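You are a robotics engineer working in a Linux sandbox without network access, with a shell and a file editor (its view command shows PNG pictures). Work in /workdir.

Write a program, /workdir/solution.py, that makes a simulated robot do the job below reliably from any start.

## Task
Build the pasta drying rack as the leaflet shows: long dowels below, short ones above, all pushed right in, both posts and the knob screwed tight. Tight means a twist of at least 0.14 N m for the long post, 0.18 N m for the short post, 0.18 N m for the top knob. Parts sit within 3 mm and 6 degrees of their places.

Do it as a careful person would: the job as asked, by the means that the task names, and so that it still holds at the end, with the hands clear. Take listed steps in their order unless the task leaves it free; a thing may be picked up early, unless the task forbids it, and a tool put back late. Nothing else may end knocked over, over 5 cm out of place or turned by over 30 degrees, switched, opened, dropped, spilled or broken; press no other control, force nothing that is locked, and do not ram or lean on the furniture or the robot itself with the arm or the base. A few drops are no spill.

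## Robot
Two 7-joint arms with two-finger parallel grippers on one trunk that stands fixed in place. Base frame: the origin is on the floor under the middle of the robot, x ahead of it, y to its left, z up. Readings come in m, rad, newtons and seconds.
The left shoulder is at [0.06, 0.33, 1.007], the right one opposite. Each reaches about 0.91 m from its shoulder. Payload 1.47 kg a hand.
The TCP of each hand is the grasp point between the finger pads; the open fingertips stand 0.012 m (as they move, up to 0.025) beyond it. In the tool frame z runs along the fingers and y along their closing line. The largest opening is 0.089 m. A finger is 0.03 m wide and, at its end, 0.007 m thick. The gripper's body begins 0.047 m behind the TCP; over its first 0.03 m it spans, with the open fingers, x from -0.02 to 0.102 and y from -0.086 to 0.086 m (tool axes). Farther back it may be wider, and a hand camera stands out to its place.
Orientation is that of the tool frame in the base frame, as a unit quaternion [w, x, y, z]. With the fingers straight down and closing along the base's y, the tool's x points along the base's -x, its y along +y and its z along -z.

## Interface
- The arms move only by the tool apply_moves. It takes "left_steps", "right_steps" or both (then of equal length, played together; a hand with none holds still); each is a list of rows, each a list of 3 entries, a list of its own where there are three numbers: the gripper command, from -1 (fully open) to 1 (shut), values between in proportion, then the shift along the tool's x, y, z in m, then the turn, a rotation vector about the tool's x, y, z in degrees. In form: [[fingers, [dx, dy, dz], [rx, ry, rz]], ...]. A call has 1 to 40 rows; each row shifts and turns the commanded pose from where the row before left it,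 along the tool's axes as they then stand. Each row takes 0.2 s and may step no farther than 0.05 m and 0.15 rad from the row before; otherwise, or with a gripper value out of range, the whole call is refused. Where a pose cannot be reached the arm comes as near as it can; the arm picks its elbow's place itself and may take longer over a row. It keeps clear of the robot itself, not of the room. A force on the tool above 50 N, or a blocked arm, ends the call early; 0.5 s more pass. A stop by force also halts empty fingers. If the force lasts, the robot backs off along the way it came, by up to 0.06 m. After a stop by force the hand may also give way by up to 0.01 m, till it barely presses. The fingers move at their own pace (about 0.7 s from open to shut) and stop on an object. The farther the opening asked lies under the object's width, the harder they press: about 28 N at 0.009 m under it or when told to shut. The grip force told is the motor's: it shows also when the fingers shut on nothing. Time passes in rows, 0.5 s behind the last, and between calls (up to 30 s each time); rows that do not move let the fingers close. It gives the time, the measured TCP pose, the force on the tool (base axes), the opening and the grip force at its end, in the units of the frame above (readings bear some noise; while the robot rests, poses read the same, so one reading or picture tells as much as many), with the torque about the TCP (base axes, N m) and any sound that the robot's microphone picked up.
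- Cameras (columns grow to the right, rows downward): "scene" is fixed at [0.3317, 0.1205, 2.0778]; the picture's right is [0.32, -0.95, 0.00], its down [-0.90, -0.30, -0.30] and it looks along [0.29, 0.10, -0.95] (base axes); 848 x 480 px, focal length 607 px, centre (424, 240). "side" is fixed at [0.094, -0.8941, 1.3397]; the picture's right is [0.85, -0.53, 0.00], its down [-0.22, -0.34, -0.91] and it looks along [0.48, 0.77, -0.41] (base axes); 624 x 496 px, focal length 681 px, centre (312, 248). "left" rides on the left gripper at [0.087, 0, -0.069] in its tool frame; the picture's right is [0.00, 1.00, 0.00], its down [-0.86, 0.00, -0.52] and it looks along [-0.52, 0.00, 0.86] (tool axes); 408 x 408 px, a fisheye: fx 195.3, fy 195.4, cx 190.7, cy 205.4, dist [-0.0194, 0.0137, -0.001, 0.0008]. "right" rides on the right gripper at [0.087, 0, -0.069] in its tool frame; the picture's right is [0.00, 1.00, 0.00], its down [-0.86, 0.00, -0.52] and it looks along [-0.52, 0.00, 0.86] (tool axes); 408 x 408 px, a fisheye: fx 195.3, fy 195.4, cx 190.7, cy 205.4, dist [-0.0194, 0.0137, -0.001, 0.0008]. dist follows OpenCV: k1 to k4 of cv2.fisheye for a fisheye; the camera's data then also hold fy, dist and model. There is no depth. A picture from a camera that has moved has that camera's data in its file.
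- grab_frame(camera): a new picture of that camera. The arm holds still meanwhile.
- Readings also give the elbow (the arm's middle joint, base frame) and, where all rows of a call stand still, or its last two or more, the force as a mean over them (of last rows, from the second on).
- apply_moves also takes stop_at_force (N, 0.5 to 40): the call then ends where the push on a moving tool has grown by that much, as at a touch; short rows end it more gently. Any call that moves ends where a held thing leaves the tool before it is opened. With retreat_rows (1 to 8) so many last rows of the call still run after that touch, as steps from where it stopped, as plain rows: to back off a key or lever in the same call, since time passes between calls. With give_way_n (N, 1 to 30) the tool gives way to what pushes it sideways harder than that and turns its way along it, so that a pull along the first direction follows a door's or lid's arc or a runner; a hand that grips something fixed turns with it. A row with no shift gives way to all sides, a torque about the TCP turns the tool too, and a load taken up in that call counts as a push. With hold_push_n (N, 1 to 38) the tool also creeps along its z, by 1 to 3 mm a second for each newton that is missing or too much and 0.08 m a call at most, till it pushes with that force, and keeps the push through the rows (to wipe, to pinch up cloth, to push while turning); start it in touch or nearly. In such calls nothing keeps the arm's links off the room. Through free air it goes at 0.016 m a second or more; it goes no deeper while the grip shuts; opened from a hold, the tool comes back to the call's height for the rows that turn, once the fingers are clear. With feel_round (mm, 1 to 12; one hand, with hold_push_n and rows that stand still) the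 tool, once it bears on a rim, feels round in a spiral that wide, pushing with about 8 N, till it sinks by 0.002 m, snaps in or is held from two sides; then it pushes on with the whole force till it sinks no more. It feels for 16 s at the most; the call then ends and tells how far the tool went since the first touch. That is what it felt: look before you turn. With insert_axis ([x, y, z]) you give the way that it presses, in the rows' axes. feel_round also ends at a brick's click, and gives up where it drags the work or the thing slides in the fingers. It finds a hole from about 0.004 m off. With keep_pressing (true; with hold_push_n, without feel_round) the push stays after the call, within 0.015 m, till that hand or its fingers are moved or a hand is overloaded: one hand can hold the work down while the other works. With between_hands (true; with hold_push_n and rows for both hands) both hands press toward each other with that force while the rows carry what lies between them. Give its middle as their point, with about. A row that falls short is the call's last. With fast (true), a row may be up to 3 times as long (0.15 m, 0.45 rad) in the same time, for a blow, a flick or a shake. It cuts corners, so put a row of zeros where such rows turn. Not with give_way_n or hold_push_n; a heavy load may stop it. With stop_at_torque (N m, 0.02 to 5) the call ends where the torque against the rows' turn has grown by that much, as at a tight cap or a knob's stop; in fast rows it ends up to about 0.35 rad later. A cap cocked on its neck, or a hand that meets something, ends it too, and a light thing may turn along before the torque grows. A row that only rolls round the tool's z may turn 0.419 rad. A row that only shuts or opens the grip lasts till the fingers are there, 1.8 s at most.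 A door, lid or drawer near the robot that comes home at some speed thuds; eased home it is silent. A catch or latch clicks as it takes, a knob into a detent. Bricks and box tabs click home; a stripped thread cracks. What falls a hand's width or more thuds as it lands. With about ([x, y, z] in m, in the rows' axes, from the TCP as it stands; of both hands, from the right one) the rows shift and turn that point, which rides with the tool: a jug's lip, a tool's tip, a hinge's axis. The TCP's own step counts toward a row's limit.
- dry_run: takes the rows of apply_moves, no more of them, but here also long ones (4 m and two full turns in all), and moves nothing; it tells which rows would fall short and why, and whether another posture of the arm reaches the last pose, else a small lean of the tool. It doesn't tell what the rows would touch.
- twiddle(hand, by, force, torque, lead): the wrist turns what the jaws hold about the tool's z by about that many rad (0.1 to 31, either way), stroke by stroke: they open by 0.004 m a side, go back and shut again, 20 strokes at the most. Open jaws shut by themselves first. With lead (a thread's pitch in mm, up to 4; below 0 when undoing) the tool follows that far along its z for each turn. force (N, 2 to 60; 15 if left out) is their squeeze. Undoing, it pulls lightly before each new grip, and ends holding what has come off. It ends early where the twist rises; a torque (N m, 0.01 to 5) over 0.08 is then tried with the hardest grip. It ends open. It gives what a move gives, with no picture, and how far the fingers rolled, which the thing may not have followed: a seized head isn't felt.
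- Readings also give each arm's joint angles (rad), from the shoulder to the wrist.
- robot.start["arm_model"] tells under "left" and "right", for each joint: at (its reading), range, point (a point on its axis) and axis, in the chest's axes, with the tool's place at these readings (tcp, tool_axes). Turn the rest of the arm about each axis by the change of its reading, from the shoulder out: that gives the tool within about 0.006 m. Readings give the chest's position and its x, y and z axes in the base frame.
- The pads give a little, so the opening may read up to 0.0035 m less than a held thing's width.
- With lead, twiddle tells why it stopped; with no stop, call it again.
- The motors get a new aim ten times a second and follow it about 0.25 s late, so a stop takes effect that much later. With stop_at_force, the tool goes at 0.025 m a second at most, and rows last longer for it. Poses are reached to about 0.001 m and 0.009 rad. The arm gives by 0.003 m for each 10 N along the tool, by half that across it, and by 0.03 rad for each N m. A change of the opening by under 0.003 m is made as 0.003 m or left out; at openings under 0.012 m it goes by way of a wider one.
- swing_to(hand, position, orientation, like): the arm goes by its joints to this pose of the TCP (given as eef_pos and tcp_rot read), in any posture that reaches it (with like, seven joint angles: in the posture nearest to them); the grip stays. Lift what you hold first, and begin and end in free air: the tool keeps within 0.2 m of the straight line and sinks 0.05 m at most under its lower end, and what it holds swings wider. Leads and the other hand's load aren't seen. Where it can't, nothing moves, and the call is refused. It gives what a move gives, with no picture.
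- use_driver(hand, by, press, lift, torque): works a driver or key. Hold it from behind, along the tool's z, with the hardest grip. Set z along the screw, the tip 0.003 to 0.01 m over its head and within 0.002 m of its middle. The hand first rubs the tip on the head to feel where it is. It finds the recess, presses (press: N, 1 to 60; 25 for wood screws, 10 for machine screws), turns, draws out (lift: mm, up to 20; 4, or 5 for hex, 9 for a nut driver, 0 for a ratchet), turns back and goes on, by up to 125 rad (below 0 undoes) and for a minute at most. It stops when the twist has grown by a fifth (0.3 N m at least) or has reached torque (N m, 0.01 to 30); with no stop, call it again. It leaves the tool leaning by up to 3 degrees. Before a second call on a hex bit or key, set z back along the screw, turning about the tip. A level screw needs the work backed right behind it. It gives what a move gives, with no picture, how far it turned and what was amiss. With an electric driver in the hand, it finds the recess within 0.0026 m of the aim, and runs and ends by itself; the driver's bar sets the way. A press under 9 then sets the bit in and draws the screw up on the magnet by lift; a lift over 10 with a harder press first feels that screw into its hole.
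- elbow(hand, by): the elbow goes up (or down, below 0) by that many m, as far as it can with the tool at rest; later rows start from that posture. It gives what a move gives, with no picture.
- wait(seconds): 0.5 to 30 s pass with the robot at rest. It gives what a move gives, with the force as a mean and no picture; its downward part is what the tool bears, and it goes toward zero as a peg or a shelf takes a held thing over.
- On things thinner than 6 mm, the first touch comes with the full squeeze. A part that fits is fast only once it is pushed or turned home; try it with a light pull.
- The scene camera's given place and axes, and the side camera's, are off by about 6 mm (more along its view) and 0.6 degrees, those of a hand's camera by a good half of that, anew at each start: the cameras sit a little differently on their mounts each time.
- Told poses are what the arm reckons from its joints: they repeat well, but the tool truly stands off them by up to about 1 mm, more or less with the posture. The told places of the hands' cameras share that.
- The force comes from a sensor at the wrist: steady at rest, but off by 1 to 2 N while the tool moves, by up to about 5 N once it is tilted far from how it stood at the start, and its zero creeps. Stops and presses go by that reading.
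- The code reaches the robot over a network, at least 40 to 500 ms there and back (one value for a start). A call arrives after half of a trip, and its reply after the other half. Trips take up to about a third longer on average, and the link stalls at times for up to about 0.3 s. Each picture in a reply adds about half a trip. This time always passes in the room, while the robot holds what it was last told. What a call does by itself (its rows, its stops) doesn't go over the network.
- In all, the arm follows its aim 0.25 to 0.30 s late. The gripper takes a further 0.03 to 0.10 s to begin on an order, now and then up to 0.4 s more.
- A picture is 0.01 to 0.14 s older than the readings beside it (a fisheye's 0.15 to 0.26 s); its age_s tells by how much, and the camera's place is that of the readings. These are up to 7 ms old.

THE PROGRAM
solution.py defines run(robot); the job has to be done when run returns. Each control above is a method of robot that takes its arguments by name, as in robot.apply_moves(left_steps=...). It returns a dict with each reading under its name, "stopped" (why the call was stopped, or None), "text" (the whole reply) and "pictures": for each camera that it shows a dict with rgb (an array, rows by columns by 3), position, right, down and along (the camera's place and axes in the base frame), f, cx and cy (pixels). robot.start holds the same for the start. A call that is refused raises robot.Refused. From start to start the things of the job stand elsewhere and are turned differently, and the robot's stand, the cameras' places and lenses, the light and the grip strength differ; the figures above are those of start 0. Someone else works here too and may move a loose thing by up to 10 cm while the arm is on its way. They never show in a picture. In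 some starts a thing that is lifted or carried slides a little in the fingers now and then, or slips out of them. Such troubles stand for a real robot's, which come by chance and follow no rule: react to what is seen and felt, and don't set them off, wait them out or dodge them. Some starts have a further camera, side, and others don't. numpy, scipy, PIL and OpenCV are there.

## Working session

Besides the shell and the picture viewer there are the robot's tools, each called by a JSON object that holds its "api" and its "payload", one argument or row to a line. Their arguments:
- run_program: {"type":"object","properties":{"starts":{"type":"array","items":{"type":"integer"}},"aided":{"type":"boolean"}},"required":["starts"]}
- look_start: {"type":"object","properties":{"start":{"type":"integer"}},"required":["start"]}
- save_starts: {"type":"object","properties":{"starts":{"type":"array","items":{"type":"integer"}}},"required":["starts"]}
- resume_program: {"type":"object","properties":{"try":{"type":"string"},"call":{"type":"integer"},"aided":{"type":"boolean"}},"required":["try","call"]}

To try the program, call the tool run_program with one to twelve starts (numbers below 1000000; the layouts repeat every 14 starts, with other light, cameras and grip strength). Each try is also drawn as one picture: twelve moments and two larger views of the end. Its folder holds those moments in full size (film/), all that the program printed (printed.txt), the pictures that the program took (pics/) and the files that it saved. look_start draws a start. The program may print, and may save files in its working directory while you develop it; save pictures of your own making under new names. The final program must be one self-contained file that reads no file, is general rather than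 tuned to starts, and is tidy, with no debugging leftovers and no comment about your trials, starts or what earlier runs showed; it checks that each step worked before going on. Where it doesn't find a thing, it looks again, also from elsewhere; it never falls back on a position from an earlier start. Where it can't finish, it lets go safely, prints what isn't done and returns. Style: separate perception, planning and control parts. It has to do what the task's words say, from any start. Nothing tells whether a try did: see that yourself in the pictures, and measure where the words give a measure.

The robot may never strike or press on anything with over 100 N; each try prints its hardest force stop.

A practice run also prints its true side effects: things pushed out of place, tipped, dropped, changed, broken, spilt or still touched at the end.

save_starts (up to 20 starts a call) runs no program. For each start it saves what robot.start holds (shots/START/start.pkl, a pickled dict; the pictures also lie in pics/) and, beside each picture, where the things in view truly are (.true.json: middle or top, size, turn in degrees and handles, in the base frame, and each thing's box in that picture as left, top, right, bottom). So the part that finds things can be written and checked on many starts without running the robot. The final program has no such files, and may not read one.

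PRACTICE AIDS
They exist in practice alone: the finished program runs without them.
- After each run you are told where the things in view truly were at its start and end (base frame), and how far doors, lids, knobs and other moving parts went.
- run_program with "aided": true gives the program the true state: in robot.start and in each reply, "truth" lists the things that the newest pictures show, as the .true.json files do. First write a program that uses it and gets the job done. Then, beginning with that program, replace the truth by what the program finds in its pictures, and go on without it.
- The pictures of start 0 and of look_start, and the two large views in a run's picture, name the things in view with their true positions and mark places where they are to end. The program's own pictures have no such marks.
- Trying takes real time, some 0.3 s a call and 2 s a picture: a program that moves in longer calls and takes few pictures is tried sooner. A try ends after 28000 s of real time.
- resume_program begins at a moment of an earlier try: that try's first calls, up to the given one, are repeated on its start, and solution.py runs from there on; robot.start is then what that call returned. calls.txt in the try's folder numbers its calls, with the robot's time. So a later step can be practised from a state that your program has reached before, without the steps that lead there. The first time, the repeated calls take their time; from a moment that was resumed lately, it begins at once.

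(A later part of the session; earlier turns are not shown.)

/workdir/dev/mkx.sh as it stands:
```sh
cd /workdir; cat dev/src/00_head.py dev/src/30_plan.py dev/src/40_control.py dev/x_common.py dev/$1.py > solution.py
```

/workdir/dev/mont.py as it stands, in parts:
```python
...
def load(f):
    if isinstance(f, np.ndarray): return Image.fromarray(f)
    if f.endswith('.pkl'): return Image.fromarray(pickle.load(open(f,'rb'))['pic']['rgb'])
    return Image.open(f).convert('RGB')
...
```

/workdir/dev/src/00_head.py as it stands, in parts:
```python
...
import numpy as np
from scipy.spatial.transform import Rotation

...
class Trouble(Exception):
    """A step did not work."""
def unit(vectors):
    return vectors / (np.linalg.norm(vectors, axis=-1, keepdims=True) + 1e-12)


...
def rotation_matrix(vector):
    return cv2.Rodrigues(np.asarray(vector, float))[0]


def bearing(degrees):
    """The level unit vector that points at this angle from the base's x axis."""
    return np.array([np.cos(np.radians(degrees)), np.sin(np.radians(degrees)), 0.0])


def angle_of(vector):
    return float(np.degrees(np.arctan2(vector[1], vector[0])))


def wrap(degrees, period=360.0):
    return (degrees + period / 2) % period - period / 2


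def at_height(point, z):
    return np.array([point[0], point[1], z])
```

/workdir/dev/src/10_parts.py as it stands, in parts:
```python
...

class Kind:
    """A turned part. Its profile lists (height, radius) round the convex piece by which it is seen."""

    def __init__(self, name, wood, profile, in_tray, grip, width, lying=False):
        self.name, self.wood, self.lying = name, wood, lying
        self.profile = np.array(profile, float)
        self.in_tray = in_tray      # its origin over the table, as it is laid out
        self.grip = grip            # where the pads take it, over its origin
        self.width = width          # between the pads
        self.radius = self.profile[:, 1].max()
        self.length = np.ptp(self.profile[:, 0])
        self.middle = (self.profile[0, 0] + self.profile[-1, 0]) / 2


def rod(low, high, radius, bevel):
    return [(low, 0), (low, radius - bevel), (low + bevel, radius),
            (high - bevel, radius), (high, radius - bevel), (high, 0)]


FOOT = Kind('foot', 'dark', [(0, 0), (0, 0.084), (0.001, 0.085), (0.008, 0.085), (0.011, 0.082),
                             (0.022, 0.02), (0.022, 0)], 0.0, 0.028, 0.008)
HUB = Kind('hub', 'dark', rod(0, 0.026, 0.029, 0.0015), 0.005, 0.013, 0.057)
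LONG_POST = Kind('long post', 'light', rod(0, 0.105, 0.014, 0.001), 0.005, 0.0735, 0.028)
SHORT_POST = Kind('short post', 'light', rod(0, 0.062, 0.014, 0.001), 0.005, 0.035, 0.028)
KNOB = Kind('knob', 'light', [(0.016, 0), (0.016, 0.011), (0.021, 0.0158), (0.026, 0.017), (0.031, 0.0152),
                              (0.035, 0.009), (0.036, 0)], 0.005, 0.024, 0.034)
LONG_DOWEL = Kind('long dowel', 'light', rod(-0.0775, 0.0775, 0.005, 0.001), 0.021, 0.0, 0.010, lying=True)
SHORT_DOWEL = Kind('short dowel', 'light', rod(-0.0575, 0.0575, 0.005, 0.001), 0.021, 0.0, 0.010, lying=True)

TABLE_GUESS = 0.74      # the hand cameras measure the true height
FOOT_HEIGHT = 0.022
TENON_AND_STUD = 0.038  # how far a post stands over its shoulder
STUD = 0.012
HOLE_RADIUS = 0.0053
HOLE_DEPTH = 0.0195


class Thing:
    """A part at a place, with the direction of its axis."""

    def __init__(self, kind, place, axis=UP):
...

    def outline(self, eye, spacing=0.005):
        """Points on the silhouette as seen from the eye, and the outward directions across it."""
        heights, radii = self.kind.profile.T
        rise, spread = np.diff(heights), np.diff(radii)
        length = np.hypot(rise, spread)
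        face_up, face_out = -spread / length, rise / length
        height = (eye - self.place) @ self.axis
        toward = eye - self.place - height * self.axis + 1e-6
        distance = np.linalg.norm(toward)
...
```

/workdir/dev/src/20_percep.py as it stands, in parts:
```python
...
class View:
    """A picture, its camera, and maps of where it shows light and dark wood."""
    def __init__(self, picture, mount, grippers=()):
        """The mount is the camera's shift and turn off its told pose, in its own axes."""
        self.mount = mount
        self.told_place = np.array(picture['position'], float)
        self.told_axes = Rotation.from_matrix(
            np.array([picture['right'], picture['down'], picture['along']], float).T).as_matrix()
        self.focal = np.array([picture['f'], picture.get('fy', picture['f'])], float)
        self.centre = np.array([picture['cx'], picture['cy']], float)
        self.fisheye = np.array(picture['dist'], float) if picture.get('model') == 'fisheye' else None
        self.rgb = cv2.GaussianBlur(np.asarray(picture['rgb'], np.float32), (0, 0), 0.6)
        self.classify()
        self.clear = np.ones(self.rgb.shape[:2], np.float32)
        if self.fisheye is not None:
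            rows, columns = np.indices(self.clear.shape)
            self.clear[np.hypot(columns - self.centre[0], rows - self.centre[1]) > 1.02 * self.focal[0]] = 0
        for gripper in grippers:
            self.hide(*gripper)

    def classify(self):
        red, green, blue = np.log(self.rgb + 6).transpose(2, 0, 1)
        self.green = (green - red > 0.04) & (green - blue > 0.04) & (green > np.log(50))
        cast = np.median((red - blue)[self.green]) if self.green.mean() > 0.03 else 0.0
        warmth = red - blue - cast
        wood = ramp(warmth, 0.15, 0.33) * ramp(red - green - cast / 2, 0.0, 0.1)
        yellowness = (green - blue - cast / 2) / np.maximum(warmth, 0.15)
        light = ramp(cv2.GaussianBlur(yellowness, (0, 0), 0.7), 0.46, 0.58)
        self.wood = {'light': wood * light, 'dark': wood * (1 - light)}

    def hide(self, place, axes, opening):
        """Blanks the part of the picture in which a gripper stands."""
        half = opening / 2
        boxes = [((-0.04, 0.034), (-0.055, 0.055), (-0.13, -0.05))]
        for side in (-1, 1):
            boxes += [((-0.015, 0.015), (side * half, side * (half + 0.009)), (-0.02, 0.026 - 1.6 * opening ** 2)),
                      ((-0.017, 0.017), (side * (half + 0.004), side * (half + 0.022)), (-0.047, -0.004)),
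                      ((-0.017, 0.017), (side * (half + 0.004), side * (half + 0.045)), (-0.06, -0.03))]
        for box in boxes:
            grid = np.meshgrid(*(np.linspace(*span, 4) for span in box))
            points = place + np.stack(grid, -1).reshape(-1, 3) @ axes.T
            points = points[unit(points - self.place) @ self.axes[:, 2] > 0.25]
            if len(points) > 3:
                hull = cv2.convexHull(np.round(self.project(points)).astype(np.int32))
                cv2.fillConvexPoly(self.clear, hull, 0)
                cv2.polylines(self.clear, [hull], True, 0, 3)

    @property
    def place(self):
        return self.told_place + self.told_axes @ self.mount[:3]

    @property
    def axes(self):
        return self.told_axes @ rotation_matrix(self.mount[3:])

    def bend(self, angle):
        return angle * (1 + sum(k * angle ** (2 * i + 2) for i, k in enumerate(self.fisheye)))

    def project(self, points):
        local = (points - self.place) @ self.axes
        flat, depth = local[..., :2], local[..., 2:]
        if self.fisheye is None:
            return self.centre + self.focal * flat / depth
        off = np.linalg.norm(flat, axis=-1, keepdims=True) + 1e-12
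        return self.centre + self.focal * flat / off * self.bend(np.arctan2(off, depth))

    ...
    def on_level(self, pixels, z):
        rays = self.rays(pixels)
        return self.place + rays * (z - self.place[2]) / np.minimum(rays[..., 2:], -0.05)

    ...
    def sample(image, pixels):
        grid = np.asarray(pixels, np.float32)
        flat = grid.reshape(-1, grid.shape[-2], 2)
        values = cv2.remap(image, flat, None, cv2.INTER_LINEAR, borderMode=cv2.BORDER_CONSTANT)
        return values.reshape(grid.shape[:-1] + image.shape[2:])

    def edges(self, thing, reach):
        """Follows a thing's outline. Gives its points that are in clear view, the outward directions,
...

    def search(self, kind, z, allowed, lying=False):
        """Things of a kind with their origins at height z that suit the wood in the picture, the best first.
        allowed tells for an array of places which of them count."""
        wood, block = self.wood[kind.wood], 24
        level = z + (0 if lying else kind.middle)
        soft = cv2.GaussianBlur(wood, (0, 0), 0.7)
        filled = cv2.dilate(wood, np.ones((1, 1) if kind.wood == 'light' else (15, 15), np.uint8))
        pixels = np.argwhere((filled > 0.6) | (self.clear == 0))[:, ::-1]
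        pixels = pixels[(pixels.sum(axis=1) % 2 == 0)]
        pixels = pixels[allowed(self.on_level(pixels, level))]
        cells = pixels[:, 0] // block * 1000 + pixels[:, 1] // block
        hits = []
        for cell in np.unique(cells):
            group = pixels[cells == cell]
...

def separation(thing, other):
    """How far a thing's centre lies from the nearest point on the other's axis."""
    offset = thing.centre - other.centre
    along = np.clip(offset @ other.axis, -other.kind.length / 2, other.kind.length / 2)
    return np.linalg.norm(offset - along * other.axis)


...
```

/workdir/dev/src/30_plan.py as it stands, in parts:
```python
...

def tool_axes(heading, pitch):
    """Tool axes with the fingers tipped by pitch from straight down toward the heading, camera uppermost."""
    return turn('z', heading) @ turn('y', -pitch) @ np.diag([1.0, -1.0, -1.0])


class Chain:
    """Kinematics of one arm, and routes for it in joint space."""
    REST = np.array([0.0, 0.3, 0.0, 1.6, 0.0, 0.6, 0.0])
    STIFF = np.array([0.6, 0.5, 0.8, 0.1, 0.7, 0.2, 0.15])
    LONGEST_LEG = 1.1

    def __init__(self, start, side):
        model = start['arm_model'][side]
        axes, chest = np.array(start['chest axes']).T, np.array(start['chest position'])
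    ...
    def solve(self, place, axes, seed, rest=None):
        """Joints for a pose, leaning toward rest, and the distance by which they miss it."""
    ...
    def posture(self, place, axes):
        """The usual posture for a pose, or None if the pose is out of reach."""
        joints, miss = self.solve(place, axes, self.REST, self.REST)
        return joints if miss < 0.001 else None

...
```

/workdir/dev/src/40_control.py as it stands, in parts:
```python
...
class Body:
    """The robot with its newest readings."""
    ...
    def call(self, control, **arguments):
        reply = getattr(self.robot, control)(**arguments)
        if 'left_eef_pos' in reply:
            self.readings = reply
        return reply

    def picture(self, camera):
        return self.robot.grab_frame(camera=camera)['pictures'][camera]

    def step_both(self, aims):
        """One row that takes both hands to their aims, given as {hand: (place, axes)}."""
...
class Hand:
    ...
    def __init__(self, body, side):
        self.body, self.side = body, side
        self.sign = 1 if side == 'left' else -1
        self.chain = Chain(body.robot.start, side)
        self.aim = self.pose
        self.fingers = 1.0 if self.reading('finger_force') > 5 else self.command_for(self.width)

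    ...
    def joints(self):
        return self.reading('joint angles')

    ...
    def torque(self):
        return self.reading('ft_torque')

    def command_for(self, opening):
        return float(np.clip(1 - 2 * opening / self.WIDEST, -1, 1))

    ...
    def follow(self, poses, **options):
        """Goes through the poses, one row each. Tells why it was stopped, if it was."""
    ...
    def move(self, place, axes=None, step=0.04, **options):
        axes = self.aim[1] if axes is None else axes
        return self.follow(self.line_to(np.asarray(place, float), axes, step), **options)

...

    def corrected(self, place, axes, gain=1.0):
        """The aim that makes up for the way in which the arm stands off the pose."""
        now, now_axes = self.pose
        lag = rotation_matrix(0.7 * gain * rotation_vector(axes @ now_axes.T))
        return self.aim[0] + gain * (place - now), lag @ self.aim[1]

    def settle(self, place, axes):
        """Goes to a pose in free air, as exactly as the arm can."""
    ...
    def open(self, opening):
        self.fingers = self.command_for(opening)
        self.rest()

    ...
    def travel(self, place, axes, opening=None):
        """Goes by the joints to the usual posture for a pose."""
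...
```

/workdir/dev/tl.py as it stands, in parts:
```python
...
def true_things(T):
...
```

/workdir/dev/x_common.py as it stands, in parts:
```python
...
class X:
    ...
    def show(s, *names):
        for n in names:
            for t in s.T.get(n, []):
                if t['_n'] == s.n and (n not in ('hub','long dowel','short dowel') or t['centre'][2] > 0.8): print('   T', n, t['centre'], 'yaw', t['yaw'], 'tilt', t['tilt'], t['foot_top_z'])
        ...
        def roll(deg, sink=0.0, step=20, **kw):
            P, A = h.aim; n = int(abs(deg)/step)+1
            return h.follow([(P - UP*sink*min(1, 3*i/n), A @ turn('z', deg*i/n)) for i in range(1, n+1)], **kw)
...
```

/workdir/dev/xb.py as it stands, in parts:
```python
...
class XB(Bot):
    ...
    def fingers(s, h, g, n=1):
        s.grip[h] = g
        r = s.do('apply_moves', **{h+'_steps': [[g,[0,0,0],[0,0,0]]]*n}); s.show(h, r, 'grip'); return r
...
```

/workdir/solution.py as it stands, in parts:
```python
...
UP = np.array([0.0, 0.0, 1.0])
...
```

```bash
cd /workdir && cat > dev/t6.py <<'E'
exec(open('/workdir/dev/tl.py').read()); exec(open('/workdir/dev/src/30_plan.py').read())
PAD = np.array([-0.006, 0, 0.0145])
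for s in range(14):
    d=pickle.load(open(f'shots/{s}/start.pkl','rb')); T=json.load(open(glob.glob(f'shots/{s}/pics/*scene*.true.json')[0]))['things']
    C={h:Chain(d,h) for h in ('left','right')}; tr=true_things(T); foot=[t for t in tr if t.kind is FOOT][0]; y=foot.place[1]
    def ok(h,p,hd,pitch=45):
        A=tool_axes(hd,pitch); q=C[h].posture(np.array(p)-(A@PAD if pitch else 0),A); return '  -- ' if q is None else '%5.2f'%q[5]
    o=f'{s:2d} cam{np.round(d["pictures"]["scene"]["position"],2)} sh{np.round(C["left"].shoulder,2)} y={y:.2f}'
    near='left' if y>0 else 'right'
    o+=' knobscrew'+ok(near,(.6,y,1.065),0,0)+ok(near,(.62,y,1.075),0,0)
    o+=' put'+ok('left',(.6,y,.84),-40)+ok('right',(.6,y,1.05),40)+ok('right',(.6,y,.93),40)
    for t in tr:
        if t.kind in (SHORT_POST,KNOB,LONG_POST):
            h='left' if t.place[1]>y else 'right'; hd=angle_of(t.place-C[h].shoulder); z={SHORT_POST:.93,KNOB:1.0,LONG_POST:.975}[t.kind]
            o+=f' {t.kind.name[:2]}{hd:3.0f}'+ok(h,at_height(t.place,z),hd)+ok(h,t.place+UP*t.kind.grip,hd)
    o+=' ins'+ok('left',(.6,y+.15,.88),-90)+ok('right',(.6,y-.07,.968),90)+' hold'+ok('right',(.6,y,.88),45)+ok('left',(.6,y,.968),-45)
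    print(o)
E
python dev/t6.py; grep -h "push" runs/018*/printed.txt runs/019*/printed.txt runs/020*/printed.txt | sed 's/      push/ |/g' | cut -c1-260
```

```text
 0 cam[0.33 0.12 2.08] sh[0.06 0.33 1.01] y=0.19 knobscrew 1.46 1.52 put 0.30 0.39 0.11 lo  6 0.15-0.18 sh 23 0.33 0.10 kn 26 0.26-0.19 ins 1.30 0.76 hold-0.01 0.47
 1 cam[0.3  0.12 2.06] sh[0.06 0.33 1.01] y=0.14 knobscrew 1.48 1.55 put-0.28 0.33 0.03 lo  1 0.18-0.15 sh 20 0.16-0.10 kn 23 0.17-0.33 ins 1.22 0.82 hold-0.08 0.38
 2 cam[0.46 0.5  1.87] sh[0.06 0.33 1.01] y=0.12 knobscrew 1.49 1.57 put-0.30 0.31 0.01 lo  0 0.19-0.12 sh 18 0.34 0.11 kn 21 0.27-0.18 ins 1.19 0.84 hold-0.10 0.35
 3 cam[0.44 0.18 1.92] sh[0.06 0.33 1.01] y=-0.01 knobscrew 1.63 1.85 put-0.29 0.29-0.07 lo -9 0.20-0.12 sh  9 0.08-0.20 kn 11 0.12-0.43 ins 0.98 1.05 hold-0.16 0.10
 4 cam[0.42 0.53 1.91] sh[0.06 0.33 1.01] y=0.19 knobscrew 1.46 1.53 put 0.30 0.39 0.10 lo  4 0.19-0.12 sh 23 0.23-0.01 kn 26 0.21-0.26 ins 1.29 0.76 hold-0.02 0.47
 5 cam[0.31 0.41 1.88] sh[0.06 0.33 1.01] y=0.19 knobscrew 1.46 1.53 put 0.30 0.39 0.10 lo  5 0.17-0.15 sh 24 0.21-0.04 kn 26 0.20-0.29 ins 1.29 0.76 hold-0.02 0.46
 6 cam[0.4  0.36 1.88] sh[0.06 0.33 1.01] y=0.06 knobscrew 1.56 1.66 put-0.31 0.27-0.05 lo -6 0.21-0.10 sh 14 0.11-0.17 kn 15 0.13-0.40 ins 1.09 0.94 hold-0.15 0.22
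 7 cam[0.37 0.38 1.86] sh[0.06 0.33 1.01] y=0.01 knobscrew 1.63 1.85 put-0.30 0.27-0.07 lo -9 0.26-0.04 sh  8 0.20-0.05 kn 10 0.19-0.29 ins 1.02 1.02 hold-0.16 0.14
 8 cam[0.4  0.23 1.91] sh[0.06 0.33 1.01] y=0.12 knobscrew 1.49 1.57 put-0.30 0.31 0.01 lo  3 0.15-0.18 sh 19 0.20-0.05 kn 22 0.20-0.29 ins 1.20 0.84 hold-0.09 0.35
 9 cam[0.35 0.33 1.97] sh[0.06 0.33 1.01] y=0.05 knobscrew 1.56 1.66 put-0.31 0.27-0.05 lo -6 0.25-0.05 sh 12 0.16-0.10 kn 14 0.16-0.34 ins 1.08 0.95 hold-0.15 0.22
10 cam[ 0.34 -0.4   1.95] sh[0.06 0.33 1.01] y=-0.01 knobscrew 1.64  --  put-0.29 0.28-0.07 lo -9 0.18-0.14 sh  8 0.16-0.10 kn 10 0.16-0.34 ins 0.98 1.05 hold-0.16 0.10
11 cam[0.39 0.1  1.9 ] sh[0.06 0.33 1.01] y=0.04 knobscrew 1.58 1.70 put-0.31 0.27-0.06 lo -6 0.18-0.14 sh 11 0.16-0.11 kn 14 0.17-0.33 ins 1.06 0.97 hold-0.15 0.19
12 cam[0.18 0.49 2.19] sh[0.06 0.33 1.01] y=0.15 knobscrew 1.47 1.54 put 0.25 0.35 0.05 lo  1 0.16-0.17 sh 20 0.16-0.10 kn 23 0.17-0.33 ins 1.24 0.80 hold-0.06 0.41
13 cam[0.37 0.13 1.89] sh[0.06 0.33 1.01] y=0.12 knobscrew 1.50 1.57 put-0.30 0.31 0.01 lo -1 0.17-0.15 sh 14 0.20-0.05 kn 17 0.20-0.28 ins 1.19 0.84 hold-0.10 0.34
 | 8.4 F 1.9 | 8.4 F 4.9 | 8.7 F 7.7 | 8.9 F 10.3 | 11.4 F 10.9 | 14.2 F 12.1 | 17.0 F 11.9 | 19.4 F 12.9 | 19.7 F 15.3 | 19.7 F 18.2 | 19.7 F 20.9 | 19.6 F 23.8 | 19.7 F 26.5 | 21.2 F 28.5 | 25.0 F 28.5
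 | 6.5 F 2.9 | 6.6 F 5.2 | 6.7 F 7.7 | 7.1 F 11.5 | 7.0 F 13.7 | 6.8 F 16.3 | 7.1 F 19.6 | 10.0 F 20.4 | 14.3 F 19.8 | 16.9 F 20.1 | 18.8 F 20.9 | 19.0 F 23.4 | 19.5 F 26.4 | 24.3 F 25.6
 | 5.1 F 10.2 | 5.1 F 13.4 | 5.1 F 16.1 | 5.2 F 19.2 | 5.2 F 22.0 | 5.5 F 25.4 | 5.7 F 27.7 | 21.7 F 17.8
 | 6.3 F 3.3 | 6.4 F 5.8 | 6.4 F 9.0
 | 7.9 F 6.2 | 8.1 F 9.4 | 8.6 F 11.5 | 12.8 F 11.9 | 15.7 F 11.9 | 18.4 F 12.0 | 19.9 F 13.6 | 20.0 F 16.9 | 20.0 F 19.6 | 20.0 F 22.5 | 20.2 F 26.4 | 20.3 F 29.1 | 20.4 F 32.1 | 22.0 F 33.0 | 22.3 F 36.1 | 24.8 F 35.9 | 24.9 F 37.8 | 25.0 F 40.9
 | 6.4 F 3.9 | 6.5 F 6.2 | 6.5 F 8.6 | 6.2 F 12.3 | 7.1 F 14.2 | 11.2 F 14.3 | 13.6 F 13.7 | 16.1 F 14.2 | 17.8 F 15.7 | 17.8 F 18.7 | 18.2 F 21.6 | 18.2 F 25.1
 | 5.9 F 2.7 | 5.4 F 5.6 | 5.5 F 10.0 | 5.8 F 13.6 | 5.9 F 16.3 | 6.8 F 19.6 | 13.2 F 18.5 | 16.0 F 17.2 | 18.5 F 17.2 | 19.3 F 20.0 | 19.6 F 22.3
 | 3.7 F 3.5 | 3.6 F 6.7 | 3.4 F 10.2 | 3.4 F 13.7 | 4.8 F 7.8 | 14.9 F 11.3 | 15.8 F 13.5 | 15.9 F 14.8 | 16.1 F 17.1 | 16.6 F 20.3 | 21.1 F 21.6 | 21.0 F 24.2
 | 6.1 F 1.4 | 6.0 F 3.8 | 6.0 F 7.4 | 6.7 F 10.1 | 7.2 F 14.1 | 13.5 F 13.0 | 17.0 F 12.4 | 16.9 F 14.2 | 17.5 F 16.9 | 17.3 F 19.4 | 20.1 F 21.2 | 20.1 F 25.0
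 | 5.6 F 3.2 | 5.8 F 6.9 | 6.6 F 10.7 | 9.6 F 12.2 | 14.7 F 12.2 | 16.0 F 13.0 | 19.1 F 13.4 | 19.0 F 15.2 | 19.0 F 19.1 | 19.3 F 23.7
```

```bash
cd /workdir && python - <<'E'
import re
p='dev/src/00_head.py'; s=open(p).read()
s=s.replace("from scipy.spatial.transform","from scipy.linalg import block_diag\nfrom scipy.spatial.transform")
open(p,'w').write(s)

p='dev/src/10_parts.py'; s=open(p).read()
head=s[:s.index("class Kind:")]; tail=s[s.index("    def outline(self"):]
s=head+'''class Kind:
    """A turned part. Its profile lists (height, radius) round the convex piece by which it is seen."""

    def __init__(self, name, wood, profile, top, grip, opening, in_tray=0.005, rests=0.0, turns=0, torque=0.0):
        self.name, self.wood = name, wood
        self.profile = np.array(profile, float)
        self.radius = self.profile[:, 1].max()
        self.length = np.ptp(self.profile[:, 0])
        self.middle = (self.profile[0, 0] + self.profile[-1, 0]) / 2
        self.lies = self.profile[0, 0] < 0
        self.top = top              # its far end, with tenon and stud, from its origin
        self.grip = grip            # where the pads take it, from its origin
        self.opening = opening      # of the fingers that go round it
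        self.in_tray = in_tray      # its origin over the table, as it is laid out
        self.rests = rests          # how far it stands over its seat before it is screwed down
        self.turns = turns          # how many turns that takes
        self.torque = torque        # the twist that makes it tight (N m)


def rod(low, high, radius, bevel):
    return [(low, 0), (low, radius - bevel), (low + bevel, radius),
            (high - bevel, radius), (high, radius - bevel), (high, 0)]


FOOT = Kind('foot', 'dark', [(0, 0), (0, 0.084), (0.001, 0.085), (0.008, 0.085), (0.011, 0.082), (0.022, 0.02),
                             (0.022, 0)], top=0.034, grip=0.028, opening=0.025, in_tray=0.0)
HUB = Kind('hub', 'dark', rod(0, 0.026, 0.029, 0.0015), top=0.026, grip=0.013, opening=0.072)
LONG_POST = Kind('long post', 'light', rod(0, 0.105, 0.014, 0.001), top=0.143, grip=0.0735, opening=0.06,
                 rests=0.004, turns=3, torque=0.14)
SHORT_POST = Kind('short post', 'light', rod(0, 0.062, 0.014, 0.001), top=0.1, grip=0.035, opening=0.06,
                  rests=0.004, turns=3, torque=0.18)
KNOB = Kind('top knob', 'light', [(0.016, 0), (0.016, 0.011), (0.021, 0.0158), (0.026, 0.017), (0.031, 0.0152),
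                                  (0.035, 0.009), (0.036, 0)], top=0.036, grip=0.024, opening=0.06,
            rests=0.007, turns=6, torque=0.18)
LONG_DOWEL = Kind('long dowel', 'light', rod(-0.0775, 0.0775, 0.005, 0.001), top=0.0775, grip=0.0, opening=0.028,
                  in_tray=0.021)
SHORT_DOWEL = Kind('short dowel', 'light', rod(-0.0575, 0.0575, 0.005, 0.001), top=0.0575, grip=0.0, opening=0.028,
                   in_tray=0.021)
KIT = {FOOT: 1, HUB: 2, LONG_POST: 1, SHORT_POST: 1, KNOB: 1, LONG_DOWEL: 4, SHORT_DOWEL: 4}

TABLE_GUESS = 0.74      # the hand cameras measure the true height
HOLE_RADIUS = 0.0053
HOLE_DEPTH = 0.0195
STAGGER = 45.0          # degrees between the dowels of the two tiers

PAD = np.array([-0.006, 0.0, 0.0145])    # the middle of the shut pads, in the tool frame


def gripper_boxes(opening):
    """The gripper as boxes in the tool frame, each given by a grid of points: the body, then the fingers."""
    half = opening / 2
    boxes = [((-0.04, 0.034), (-0.055, 0.055), (-0.13, -0.05))]
    for side in (-1, 1):
        boxes += [((-0.015, 0.015), (side * half, side * (half + 0.009)), (-0.02, 0.026 - 1.6 * opening ** 2)),
                  ((-0.017, 0.017), (side * (half + 0.004), side * (half + 0.022)), (-0.047, -0.004)),
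                  ((-0.017, 0.017), (side * (half + 0.004), side * (half + 0.045)), (-0.06, -0.03))]
    return [np.stack(np.meshgrid(*(np.linspace(*span, 4) for span in box)), -1).reshape(-1, 3) for box in boxes]


class Thing:
    """A part at a place, with the direction of its axis."""

    def __init__(self, kind, place, axis=UP):
        self.kind, self.place, self.axis = kind, np.array(place, float), np.array(axis, float)
        self.support = 0.0      # the share of its outline that the last pictures bore out

    def copy(self):
        return Thing(self.kind, self.place, self.axis)

    def into(self, place, axes):
        """The same thing, given in the frame of a pose."""
        return Thing(self.kind, (self.place - place) @ axes, self.axis @ axes)

    def out_of(self, place, axes):
        return Thing(self.kind, place + axes @ self.place, axes @ self.axis)

    @property
    def centre(self):
        return self.place + self.axis * self.kind.middle

    @property
    def lying(self):
        return abs(self.axis[2]) < 0.7

    def distance(self, points):
        """How far points lie from the cylinder that holds the whole part."""
        offset = points - self.place
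        along = offset @ self.axis
        across = np.linalg.norm(offset - along[..., None] * self.axis, axis=-1)
        beyond = np.maximum(along - self.kind.top, min(self.kind.profile[0, 0], 0) - along)
        return np.hypot(np.maximum(beyond, 0), np.maximum(across - self.kind.radius, 0))

'''+tail.rstrip('\n')+'''


class Tier:
    """A hub on the rack, the directions of its dowels, and the side (1 is left) from which they go in."""

    def __init__(self, dowel, side, height):
        self.dowel, self.side, self.height = dowel, side, height
        self.spokes = []
        self.home = HUB.radius - HOLE_DEPTH + dowel.length / 2    # from the axis to the middle of a dowel

    def turn(self, degrees):
        self.spokes = [angle + degrees for angle in self.spokes]


class Rack:
    """What has been built so far. It stands loose, so its place is measured anew at every step."""

    def __init__(self, foot):
        self.foot = foot
        self.stack = []     # (kind, height of its origin)
        self.tiers = []
        self.seat = foot.place[2] + FOOT.length     # the height at which the next part ends up
        self.top = foot.place[2] + FOOT.top

    def at(self, z):
        return at_height(self.foot.place, z)

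    def add(self, kind):
        self.stack.append((kind, self.seat))
        self.top = max(self.top, self.seat + kind.top)
        self.seat += kind.length

    def hub(self, tier):
        return Thing(HUB, self.at(tier.height - HUB.middle))

    def spoke(self, tier, angle):
        return Thing(tier.dowel, self.at(tier.height) + bearing(angle) * tier.home, bearing(angle))

    @property
    def things(self):
        return ([self.foot] + [Thing(kind, self.at(z)) for kind, z in self.stack]
                + [self.spoke(tier, angle) for tier in self.tiers for angle in tier.spokes])


'''
open(p,'w').write(s)

p='dev/src/20_percep.py'; s=open(p).read()
a=s.index("        for gripper in grippers:"); b=s.index("    def classify")
s=s[:a]+'''        for place, axes, opening in grippers:
            for box in gripper_boxes(opening):
                self.hide(place + box @ axes.T)

'''+s[b:]
a=s.index("    def hide(self"); b=s.index("    @property\n    def place")
s=s[:a]+'''    def hide(self, points):
        """Blanks the part of the picture that a convex body with these points takes up."""
        points = points[unit(points - self.place) @ self.axes[:, 2] > 0.25]
        if len(points) > 3:
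            hull = cv2.convexHull(np.round(self.project(points)).astype(np.int32))
            cv2.fillConvexPoly(self.clear, hull, 0)
            cv2.polylines(self.clear, [hull], True, 0, 3)

    def without(self, things):
        for thing in things:
            self.hide(thing.outline(self.place)[0])
        return self

'''+s[b:]
s=s.replace('''        """Things of a kind with their origins at height z that suit the wood in the picture, the best first.
        allowed tells for an array of places which of them count."""
        wood, block = self.wood[kind.wood], 24
        level = z + (0 if lying else kind.middle)
''','''        """Things of a kind with their centres on a level that suit the wood in the picture, the best first.
        allowed tells for an array of places which of them count."""
        wood, block = self.wood[kind.wood], 16 if self.fisheye is None else 24
''').replace("def search(self, kind, z, allowed, lying=False):","def search(self, kind, level, allowed, lying):")
a=s.index("def separation(")
s=s[:a].rstrip('\n')+'''

    def hole(self, hub):
        """The direction of the hub's hole that faces the camera, or None if there is no dark spot."""
        angles = angle_of(self.place - hub.place) + np.arange(-52, 52.1, 0.5)
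        ring = np.exp(2j * np.pi * np.arange(16) / 16)
        spots = np.r_[ring * 0.002, ring * (HOLE_RADIUS - 0.001), ring * (HOLE_RADIUS + 0.0015)]
        round_ = np.radians(angles)[:, None] + np.arcsin(spots.real / HUB.radius)
        brightness = np.log(self.rgb.mean(axis=2) + 6)
        darkness = []
        for rise in np.linspace(-0.003, 0.003, 7):
            wall = [np.cos(round_) * HUB.radius, np.sin(round_) * HUB.radius, spots.imag + rise + 0 * round_]
            pixels = self.project(hub.centre + np.stack(wall, -1))
            values = self.sample(brightness, pixels)
            around = np.minimum(values[:, 32:], np.median(values[:, 32:], axis=1, keepdims=True))
            in_view = self.sample(self.clear, pixels)[:, :16].mean(axis=1) > 0.6
            darkness.append((around.mean(axis=1) - values[:, :32].mean(axis=1)) * in_view)
        darkness = np.max(darkness, axis=0)
        return float(angles[darkness > 0.9 * darkness.max()].mean()) if darkness.max() > 0.2 else None

    def spokes(self, hub, dowel):
        """The direction of a full tier's dowels, up to a quarter turn, or None if they don't show."""
        angles = np.arange(0, 360, 0.5)
        out = np.array([bearing(angle) for angle in angles])[:, None]
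        middles = hub.centre + out * np.linspace(0.05, dowel.length, 20)[:, None]
        aside = unit(np.cross(out, middles - self.place))
        contrast = 0
        for gap, weight in ((-0.003, 1), (0.003, 1), (-0.007, -1), (0.007, -1)):
            contrast = contrast + weight / 2 * self.sample(self.wood['light'], self.project(middles + gap * aside))
        clear = self.sample(self.clear, self.project(middles))
        totals = [values.sum(axis=1).reshape(4, -1).sum(axis=0) for values in (contrast * clear, clear)]
        score = totals[0] / np.maximum(totals[1], 30)
        best = angles[np.argmax(score)]
        near = wrap(angles[:len(score)] - best, 90)[score > 0.8 * score.max()]
        return float(best + near[np.abs(near) < 5].mean()) if score.max() > 0.35 else None


def separation(thing, other):
    """How far a thing's centre lies from the nearest point on the other's axis."""
    offset = thing.centre - other.centre
    along = np.clip(offset @ other.axis, -other.kind.length / 2, other.kind.length / 2)
    return np.linalg.norm(offset - along * other.axis)


def doubt(shifts, turns=(0, 0, 0), heading=0.0):
    """How far a thing may be off: along the heading, across it and upward (m), and about these (rad)."""
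    frame = turn('z', heading)
    return block_diag(frame * shifts, frame * turns)


def on_its_level(thing):
    return doubt((0.02, 0.02, 0.0005), (0, 0, 0.1 * thing.lying))


def fit(things, views, doubts, reach=6, mount=None):
    """Moves the things till their outlines lie on the edges in the views.

    Each outline may also swell by a fraction of a pixel. If the mount of the views is given, it is corrected
    too, and the things may rise together: that rise is returned.
    """
    shared = 7 * len(things)
    spread = block_diag(*[block_diag(each, 0.4) for each in doubts],
                        np.diag([0.004] * 3 + [0.006] * 3 + [0.03]) * (mount is not None))
    moved = np.zeros(shared + 7)
    for reach in (reach, reach, max(reach // 2, 3), 3, 2, 2):
        rows, gaps, owners, seen = [], [], [], np.zeros(len(things))
        for view in views:
            eye, axes, focal = view.place, view.axes, view.focal[0]
            for i, thing in enumerate(things):
                points, across, offsets, found = view.edges(thing, reach)
                seen[i] += len(points)
                points, across = points[found], across[found]
                distance = np.linalg.norm(points - eye, axis=1, keepdims=True)
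                row = np.zeros((len(points), shared + 7))
                row[:, 7 * i:7 * i + 3] = across / distance
                row[:, 7 * i + 3:7 * i + 6] = np.cross(points - thing.centre, across) / distance
                row[:, 7 * i + 6] = 1 / focal
                row[:, shared:shared + 3] = -across @ axes / distance
                row[:, shared + 3:shared + 6] = np.cross(across, (points - eye) / distance) @ axes
                row[:, -1:] = across[:, 2:] / distance
                rows.append(row * focal)
                gaps.append(offsets[found] * focal - (spread @ moved)[7 * i + 6])
                owners.append(np.full(len(points), i))
        rows, gaps, owners = np.concatenate(rows) @ spread, np.concatenate(gaps), np.concatenate(owners)
        step = np.zeros_like(moved)
        for width in (reach / 2, reach / 3, 0.8, 0.6):
            weights = 1 / (1 + ((gaps - rows @ step) / width) ** 2) ** 2
            step = np.linalg.solve(rows.T @ (rows * weights[:, None]) + np.eye(len(step)),
                                   rows.T @ (weights * gaps) - moved)
        close = np.abs(gaps - rows @ step) < 1.0
        moved += step
        step = spread @ step
        for i, thing in enumerate(things):
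            centre = thing.centre + step[7 * i:7 * i + 3] + UP * step[-1]
            thing.axis = rotation_matrix(step[7 * i + 3:7 * i + 6]) @ thing.axis
            thing.place = centre - thing.axis * thing.kind.middle
            thing.support = close[owners == i].sum() / max(seen[i], 10 * len(views))
        if mount is not None:
            mount += step[shared:-1]
    return (spread @ moved)[-1]


class Eyes:
    """Finds and measures parts in pictures. It moves nothing."""

    def __init__(self, body):
        self.body = body
        self.mounts = {camera: np.zeros(6) for camera in ('scene', 'left', 'right')}
        self.table = TABLE_GUESS
        self.table_edge = None

    def look(self, camera):
        picture = self.body.picture(camera)
        hands = self.body.hands.values() if camera in self.body.hands else []
        return View(picture, self.mounts[camera], [(*hand.pose, hand.width) for hand in hands])

    def find_table(self, view):
        green = cv2.morphologyEx(view.green.astype(np.uint8), cv2.MORPH_OPEN, np.ones((3, 3), np.uint8))
        count, labels, sizes, _ = cv2.connectedComponentsWithStats(green)
        if count < 2:
            raise Trouble('the table is not in view')
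        pixels = np.argwhere(labels == 1 + np.argmax(sizes[1:, cv2.CC_STAT_AREA]))[:, ::-1]
        corners = view.on_level(pixels, self.table)[:, :2].astype(np.float32)
        self.table_edge = cv2.approxPolyDP(cv2.convexHull(corners, clockwise=False), 0.004, True)[:, 0]

    def within_reach(self, places):
        """Which of the places lie on the table and near enough to a shoulder."""
        flat = places[..., :2]
        good = np.any([np.linalg.norm(flat - hand.chain.shoulder[:2], axis=-1) < 0.9
                       for hand in self.body.hands.values()], axis=0)
        for corner, following in zip(self.table_edge, np.roll(self.table_edge, -1, axis=0)):
            along = unit(following - corner)
            good &= (flat - corner) @ [-along[1], along[0]] > 0.015
        return good

    def as_laid_out(self, view, kind):
        """What may be parts of a kind, as they are laid out in their trays."""
        level = self.table + kind.in_tray + kind.middle
        return view.search(kind, level, self.within_reach, kind.lies)

    def locate(self, view, guess, radius):
        """The part of the guessed kind that is nearest to the guess, or None."""
        def near(places):
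            return (np.linalg.norm(places - guess.centre, axis=-1) < radius) & self.within_reach(places)

        found = view.search(guess.kind, guess.centre[2], near, guess.lying)[:5]
        for thing in found:
            if thing.axis @ guess.axis < 0:
                thing.place, thing.axis = thing.centre + thing.axis * thing.kind.middle, -thing.axis
            fit([thing], [view], [on_its_level(thing)])
        best = max([thing.support for thing in found], default=0)
        found = [thing for thing in found if thing.support > max(0.5, best - 0.2)]
        return min(found, key=lambda thing: np.linalg.norm(thing.centre - guess.centre), default=None)

    def track(self, view, guess, radius=0.13):
        """Like locate, for a part that most likely is still where it was."""
        thing = guess.copy()
        fit([thing], [view], [on_its_level(thing)])
        return thing if thing.support > 0.7 else self.locate(view, guess, radius)

    def calibrate(self, camera, views, guesses):
        """Measures how a hand camera sits and how high the table is, from several views of standing parts."""
        parts = []
        for guess in guesses:
            best = max(views, key=lambda view: view.edges(guess, 2)[0].shape[0] / len(guess.outline(view.place)[0])
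                       - 4 * np.linalg.norm(view.place - guess.centre))
            part = self.locate(best, guess, 0.12 if guess.kind is FOOT else 0.045)
            if part is not None:
                parts.append(part)
        rise = 0.0
        for reach in (9, 4):
            if len(parts) < 2:
                raise Trouble(f'the {camera} camera sees too few parts')
            rise += fit(parts, views, [doubt((0.02, 0.02, 0.0002))] * len(parts), reach, self.mounts[camera])
            parts = [part for part in parts if part.support > 0.55]
        return parts, self.table + rise

    def work_spot(self, view, foot):
        """The place for the rack: near the robot, midway between the things to both sides of the foot."""
        x = np.linspace(WORK_X - 0.04, WORK_X + 0.08, 13)
        y = foot.place[1] + np.arange(-0.25, 0.25, 0.005)
        places = np.stack([*np.meshgrid(x, y), np.full((len(y), len(x)), self.table)], -1)
        free = (view.sample(view.green.astype(np.float32), view.project(places)) > 0.5) | (foot.distance(places) < 0.012)
        room = [np.abs(y[free.mean(axis=1) < 0.6] - each).min(initial=0.13) for each in y]
        return np.array([WORK_X, y[np.argmax(np.minimum(room, 0.13) - 0.2 * np.abs(y - foot.place[1]))], self.table])

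    def follow_rack(self, view, rack):
        """Measures where the rack stands, by its foot and, where it shows well, its uppermost hub."""
        foot = self.track(view, rack.foot)
        if foot is None:
            raise Trouble('the rack is not where it was')
        rack.foot.place[:2] = foot.place[:2]
        if rack.tiers:
            hub = rack.hub(rack.tiers[-1])
            fit([hub], [view], [doubt((0.001, 0.001, 0.0003))], reach=4)
            if hub.support > 0.5:
                rack.foot.place[:2] = hub.place[:2]

    @staticmethod
    def measure_load(view, hand):
        """Measures how the part in the hand sits between the pads."""
        load = hand.load
        heading = angle_of(np.cross(UP, hand.pose[1][:, 1]))
        if load.kind.lies:
            fit([load], [view], [doubt((0.005, 0.0007, 0.001), (0, 0.01, 0.005), heading)], reach=8)
        else:
            fit([load], [view], [doubt((0.003, 0.0005, 0.002), (0, 0, 0), heading)], reach=8)
        return load


'''
open(p,'w').write(s)

p='dev/src/30_plan.py'; s=open(p).read()
a=s.index("def tool_axes"); b=s.index("class Chain")
s=s[:a]+'''WORK_X = 0.6        # the rack is built this far ahead, where a hand can also point straight down at it
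PITCH = 45.0


def tool_axes(heading, pitch=PITCH):
    """Tool axes with the fingers tipped by pitch from straight down toward the heading, camera uppermost."""
    return turn('z', heading) @ turn('y', -pitch) @ np.diag([1.0, -1.0, -1.0])


def pose_at(point, heading, pitch=PITCH):
    """The pose that has the middle of the pads at a point."""
    axes = tool_axes(heading, pitch)
    return point - axes @ PAD, axes


def clearance(place, axes, opening, obstacles):
    """How near the gripper comes to the obstacles on its way straight down to a pose."""
    camera = np.array([[x, y, -0.07] for x in (0.06, 0.1) for y in (-0.03, 0.03)])
    points = place + np.concatenate(gripper_boxes(opening) + [camera]) @ axes.T
    points = points + np.arange(0, 0.2, 0.02)[:, None, None] * UP
    return min([obstacle.distance(points).min() for obstacle in obstacles], default=1.0)


def grasp_heading(chain, part, obstacles, bias=0.0):
    """The heading from which an arm takes a loose part best, or None if it cannot."""
    outward = angle_of(part.place - chain.shoulder)
    if part.lying:
        headings = [outward + wrap(angle_of(part.axis) - outward, 180)]
    else:
        headings = outward + np.arange(-45.0, 46.0, 15.0)
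    point = part.place + part.axis * part.kind.grip

    def merit(heading):
        room = clearance(*pose_at(point, heading), part.kind.opening, obstacles)
        return min(room, 0.03) - 1e-4 * abs(heading - outward - bias)

    for heading in sorted(headings, key=merit, reverse=True):
        if all(chain.posture(*pose_at(point + UP * rise, heading)) is not None for rise in (0, 0.14)):
            return heading
    return None


def survey_poses(hub, side):
    """Poses over a hub in its tray, from which a hand camera sees the parts from many sides."""
    over = np.array([WORK_X - 0.02, hub.place[1] - side * 0.05, hub.place[2] + 0.22])
    poses = [(over, tool_axes(heading, 0)) for heading in (-100, 100, 0)]
    for offset, heading in (((0.06, 0.07 * side, 0), -55 * side), ((0.04, -0.07 * side, 0), 15 * side),
                            ((0.14, 0, 0.02), -15 * side)):
        poses.append((over + offset, tool_axes(heading)))
    return poses


'''+s[b:]
open(p,'w').write(s)

p='dev/src/40_control.py'; s=open(p).read()
s=s.replace('''    def picture(self, camera):
''','''    def picture(self, camera):
        """Pictures lag behind the readings, so the arms come to rest first."""
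        self.call('wait', seconds=0.5)
''')
s=s.replace('''        self.fingers = 1.0 if self.reading''','''        self.held = None    # the loose part between the pads, in the tool frame
        self.fingers = 1.0 if self.reading''')
s=s.replace('''    def command_for(''','''    @property
    def load(self):
        return self.held.out_of(*self.pose)

    def grips(self, width):
        return -0.004 < self.width - width < 0.002

    def command_for(''')
open(p,'w').write(s)
E
cat > dev/src/50_job.py <<'E'


# ---------------------------------------------------------------- the job

class Job:
    """The steps of the leaflet. Each raises Trouble if it does not work, and may then be tried again."""

    def __init__(self, robot):
        self.body = Body(robot)
        self.eyes = Eyes(self.body)
        self.hands = {hand.sign: hand for hand in self.body.hands.values()}
        self.loose = []
        self.rack = None
        self.spot = None
        self.tries = 0

    def steps(self):
        steps = [('find the parts', self.take_stock), ('draw the foot near', self.draw_foot)]
        for post, dowel in ((LONG_POST, LONG_DOWEL), (SHORT_POST, SHORT_DOWEL)):
            steps += [(f'set the {post.name} on', self.mount, post), (f'screw the {post.name} tight', self.tighten),
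                      (f'slide a hub onto the {post.name}', self.mount, HUB, dowel),
                      ('turn a hole of that hub to the side', self.aim_hub)]
            for number in range(1, 5):
                steps += [(f'set {dowel.name} {number} in', self.start_dowel),
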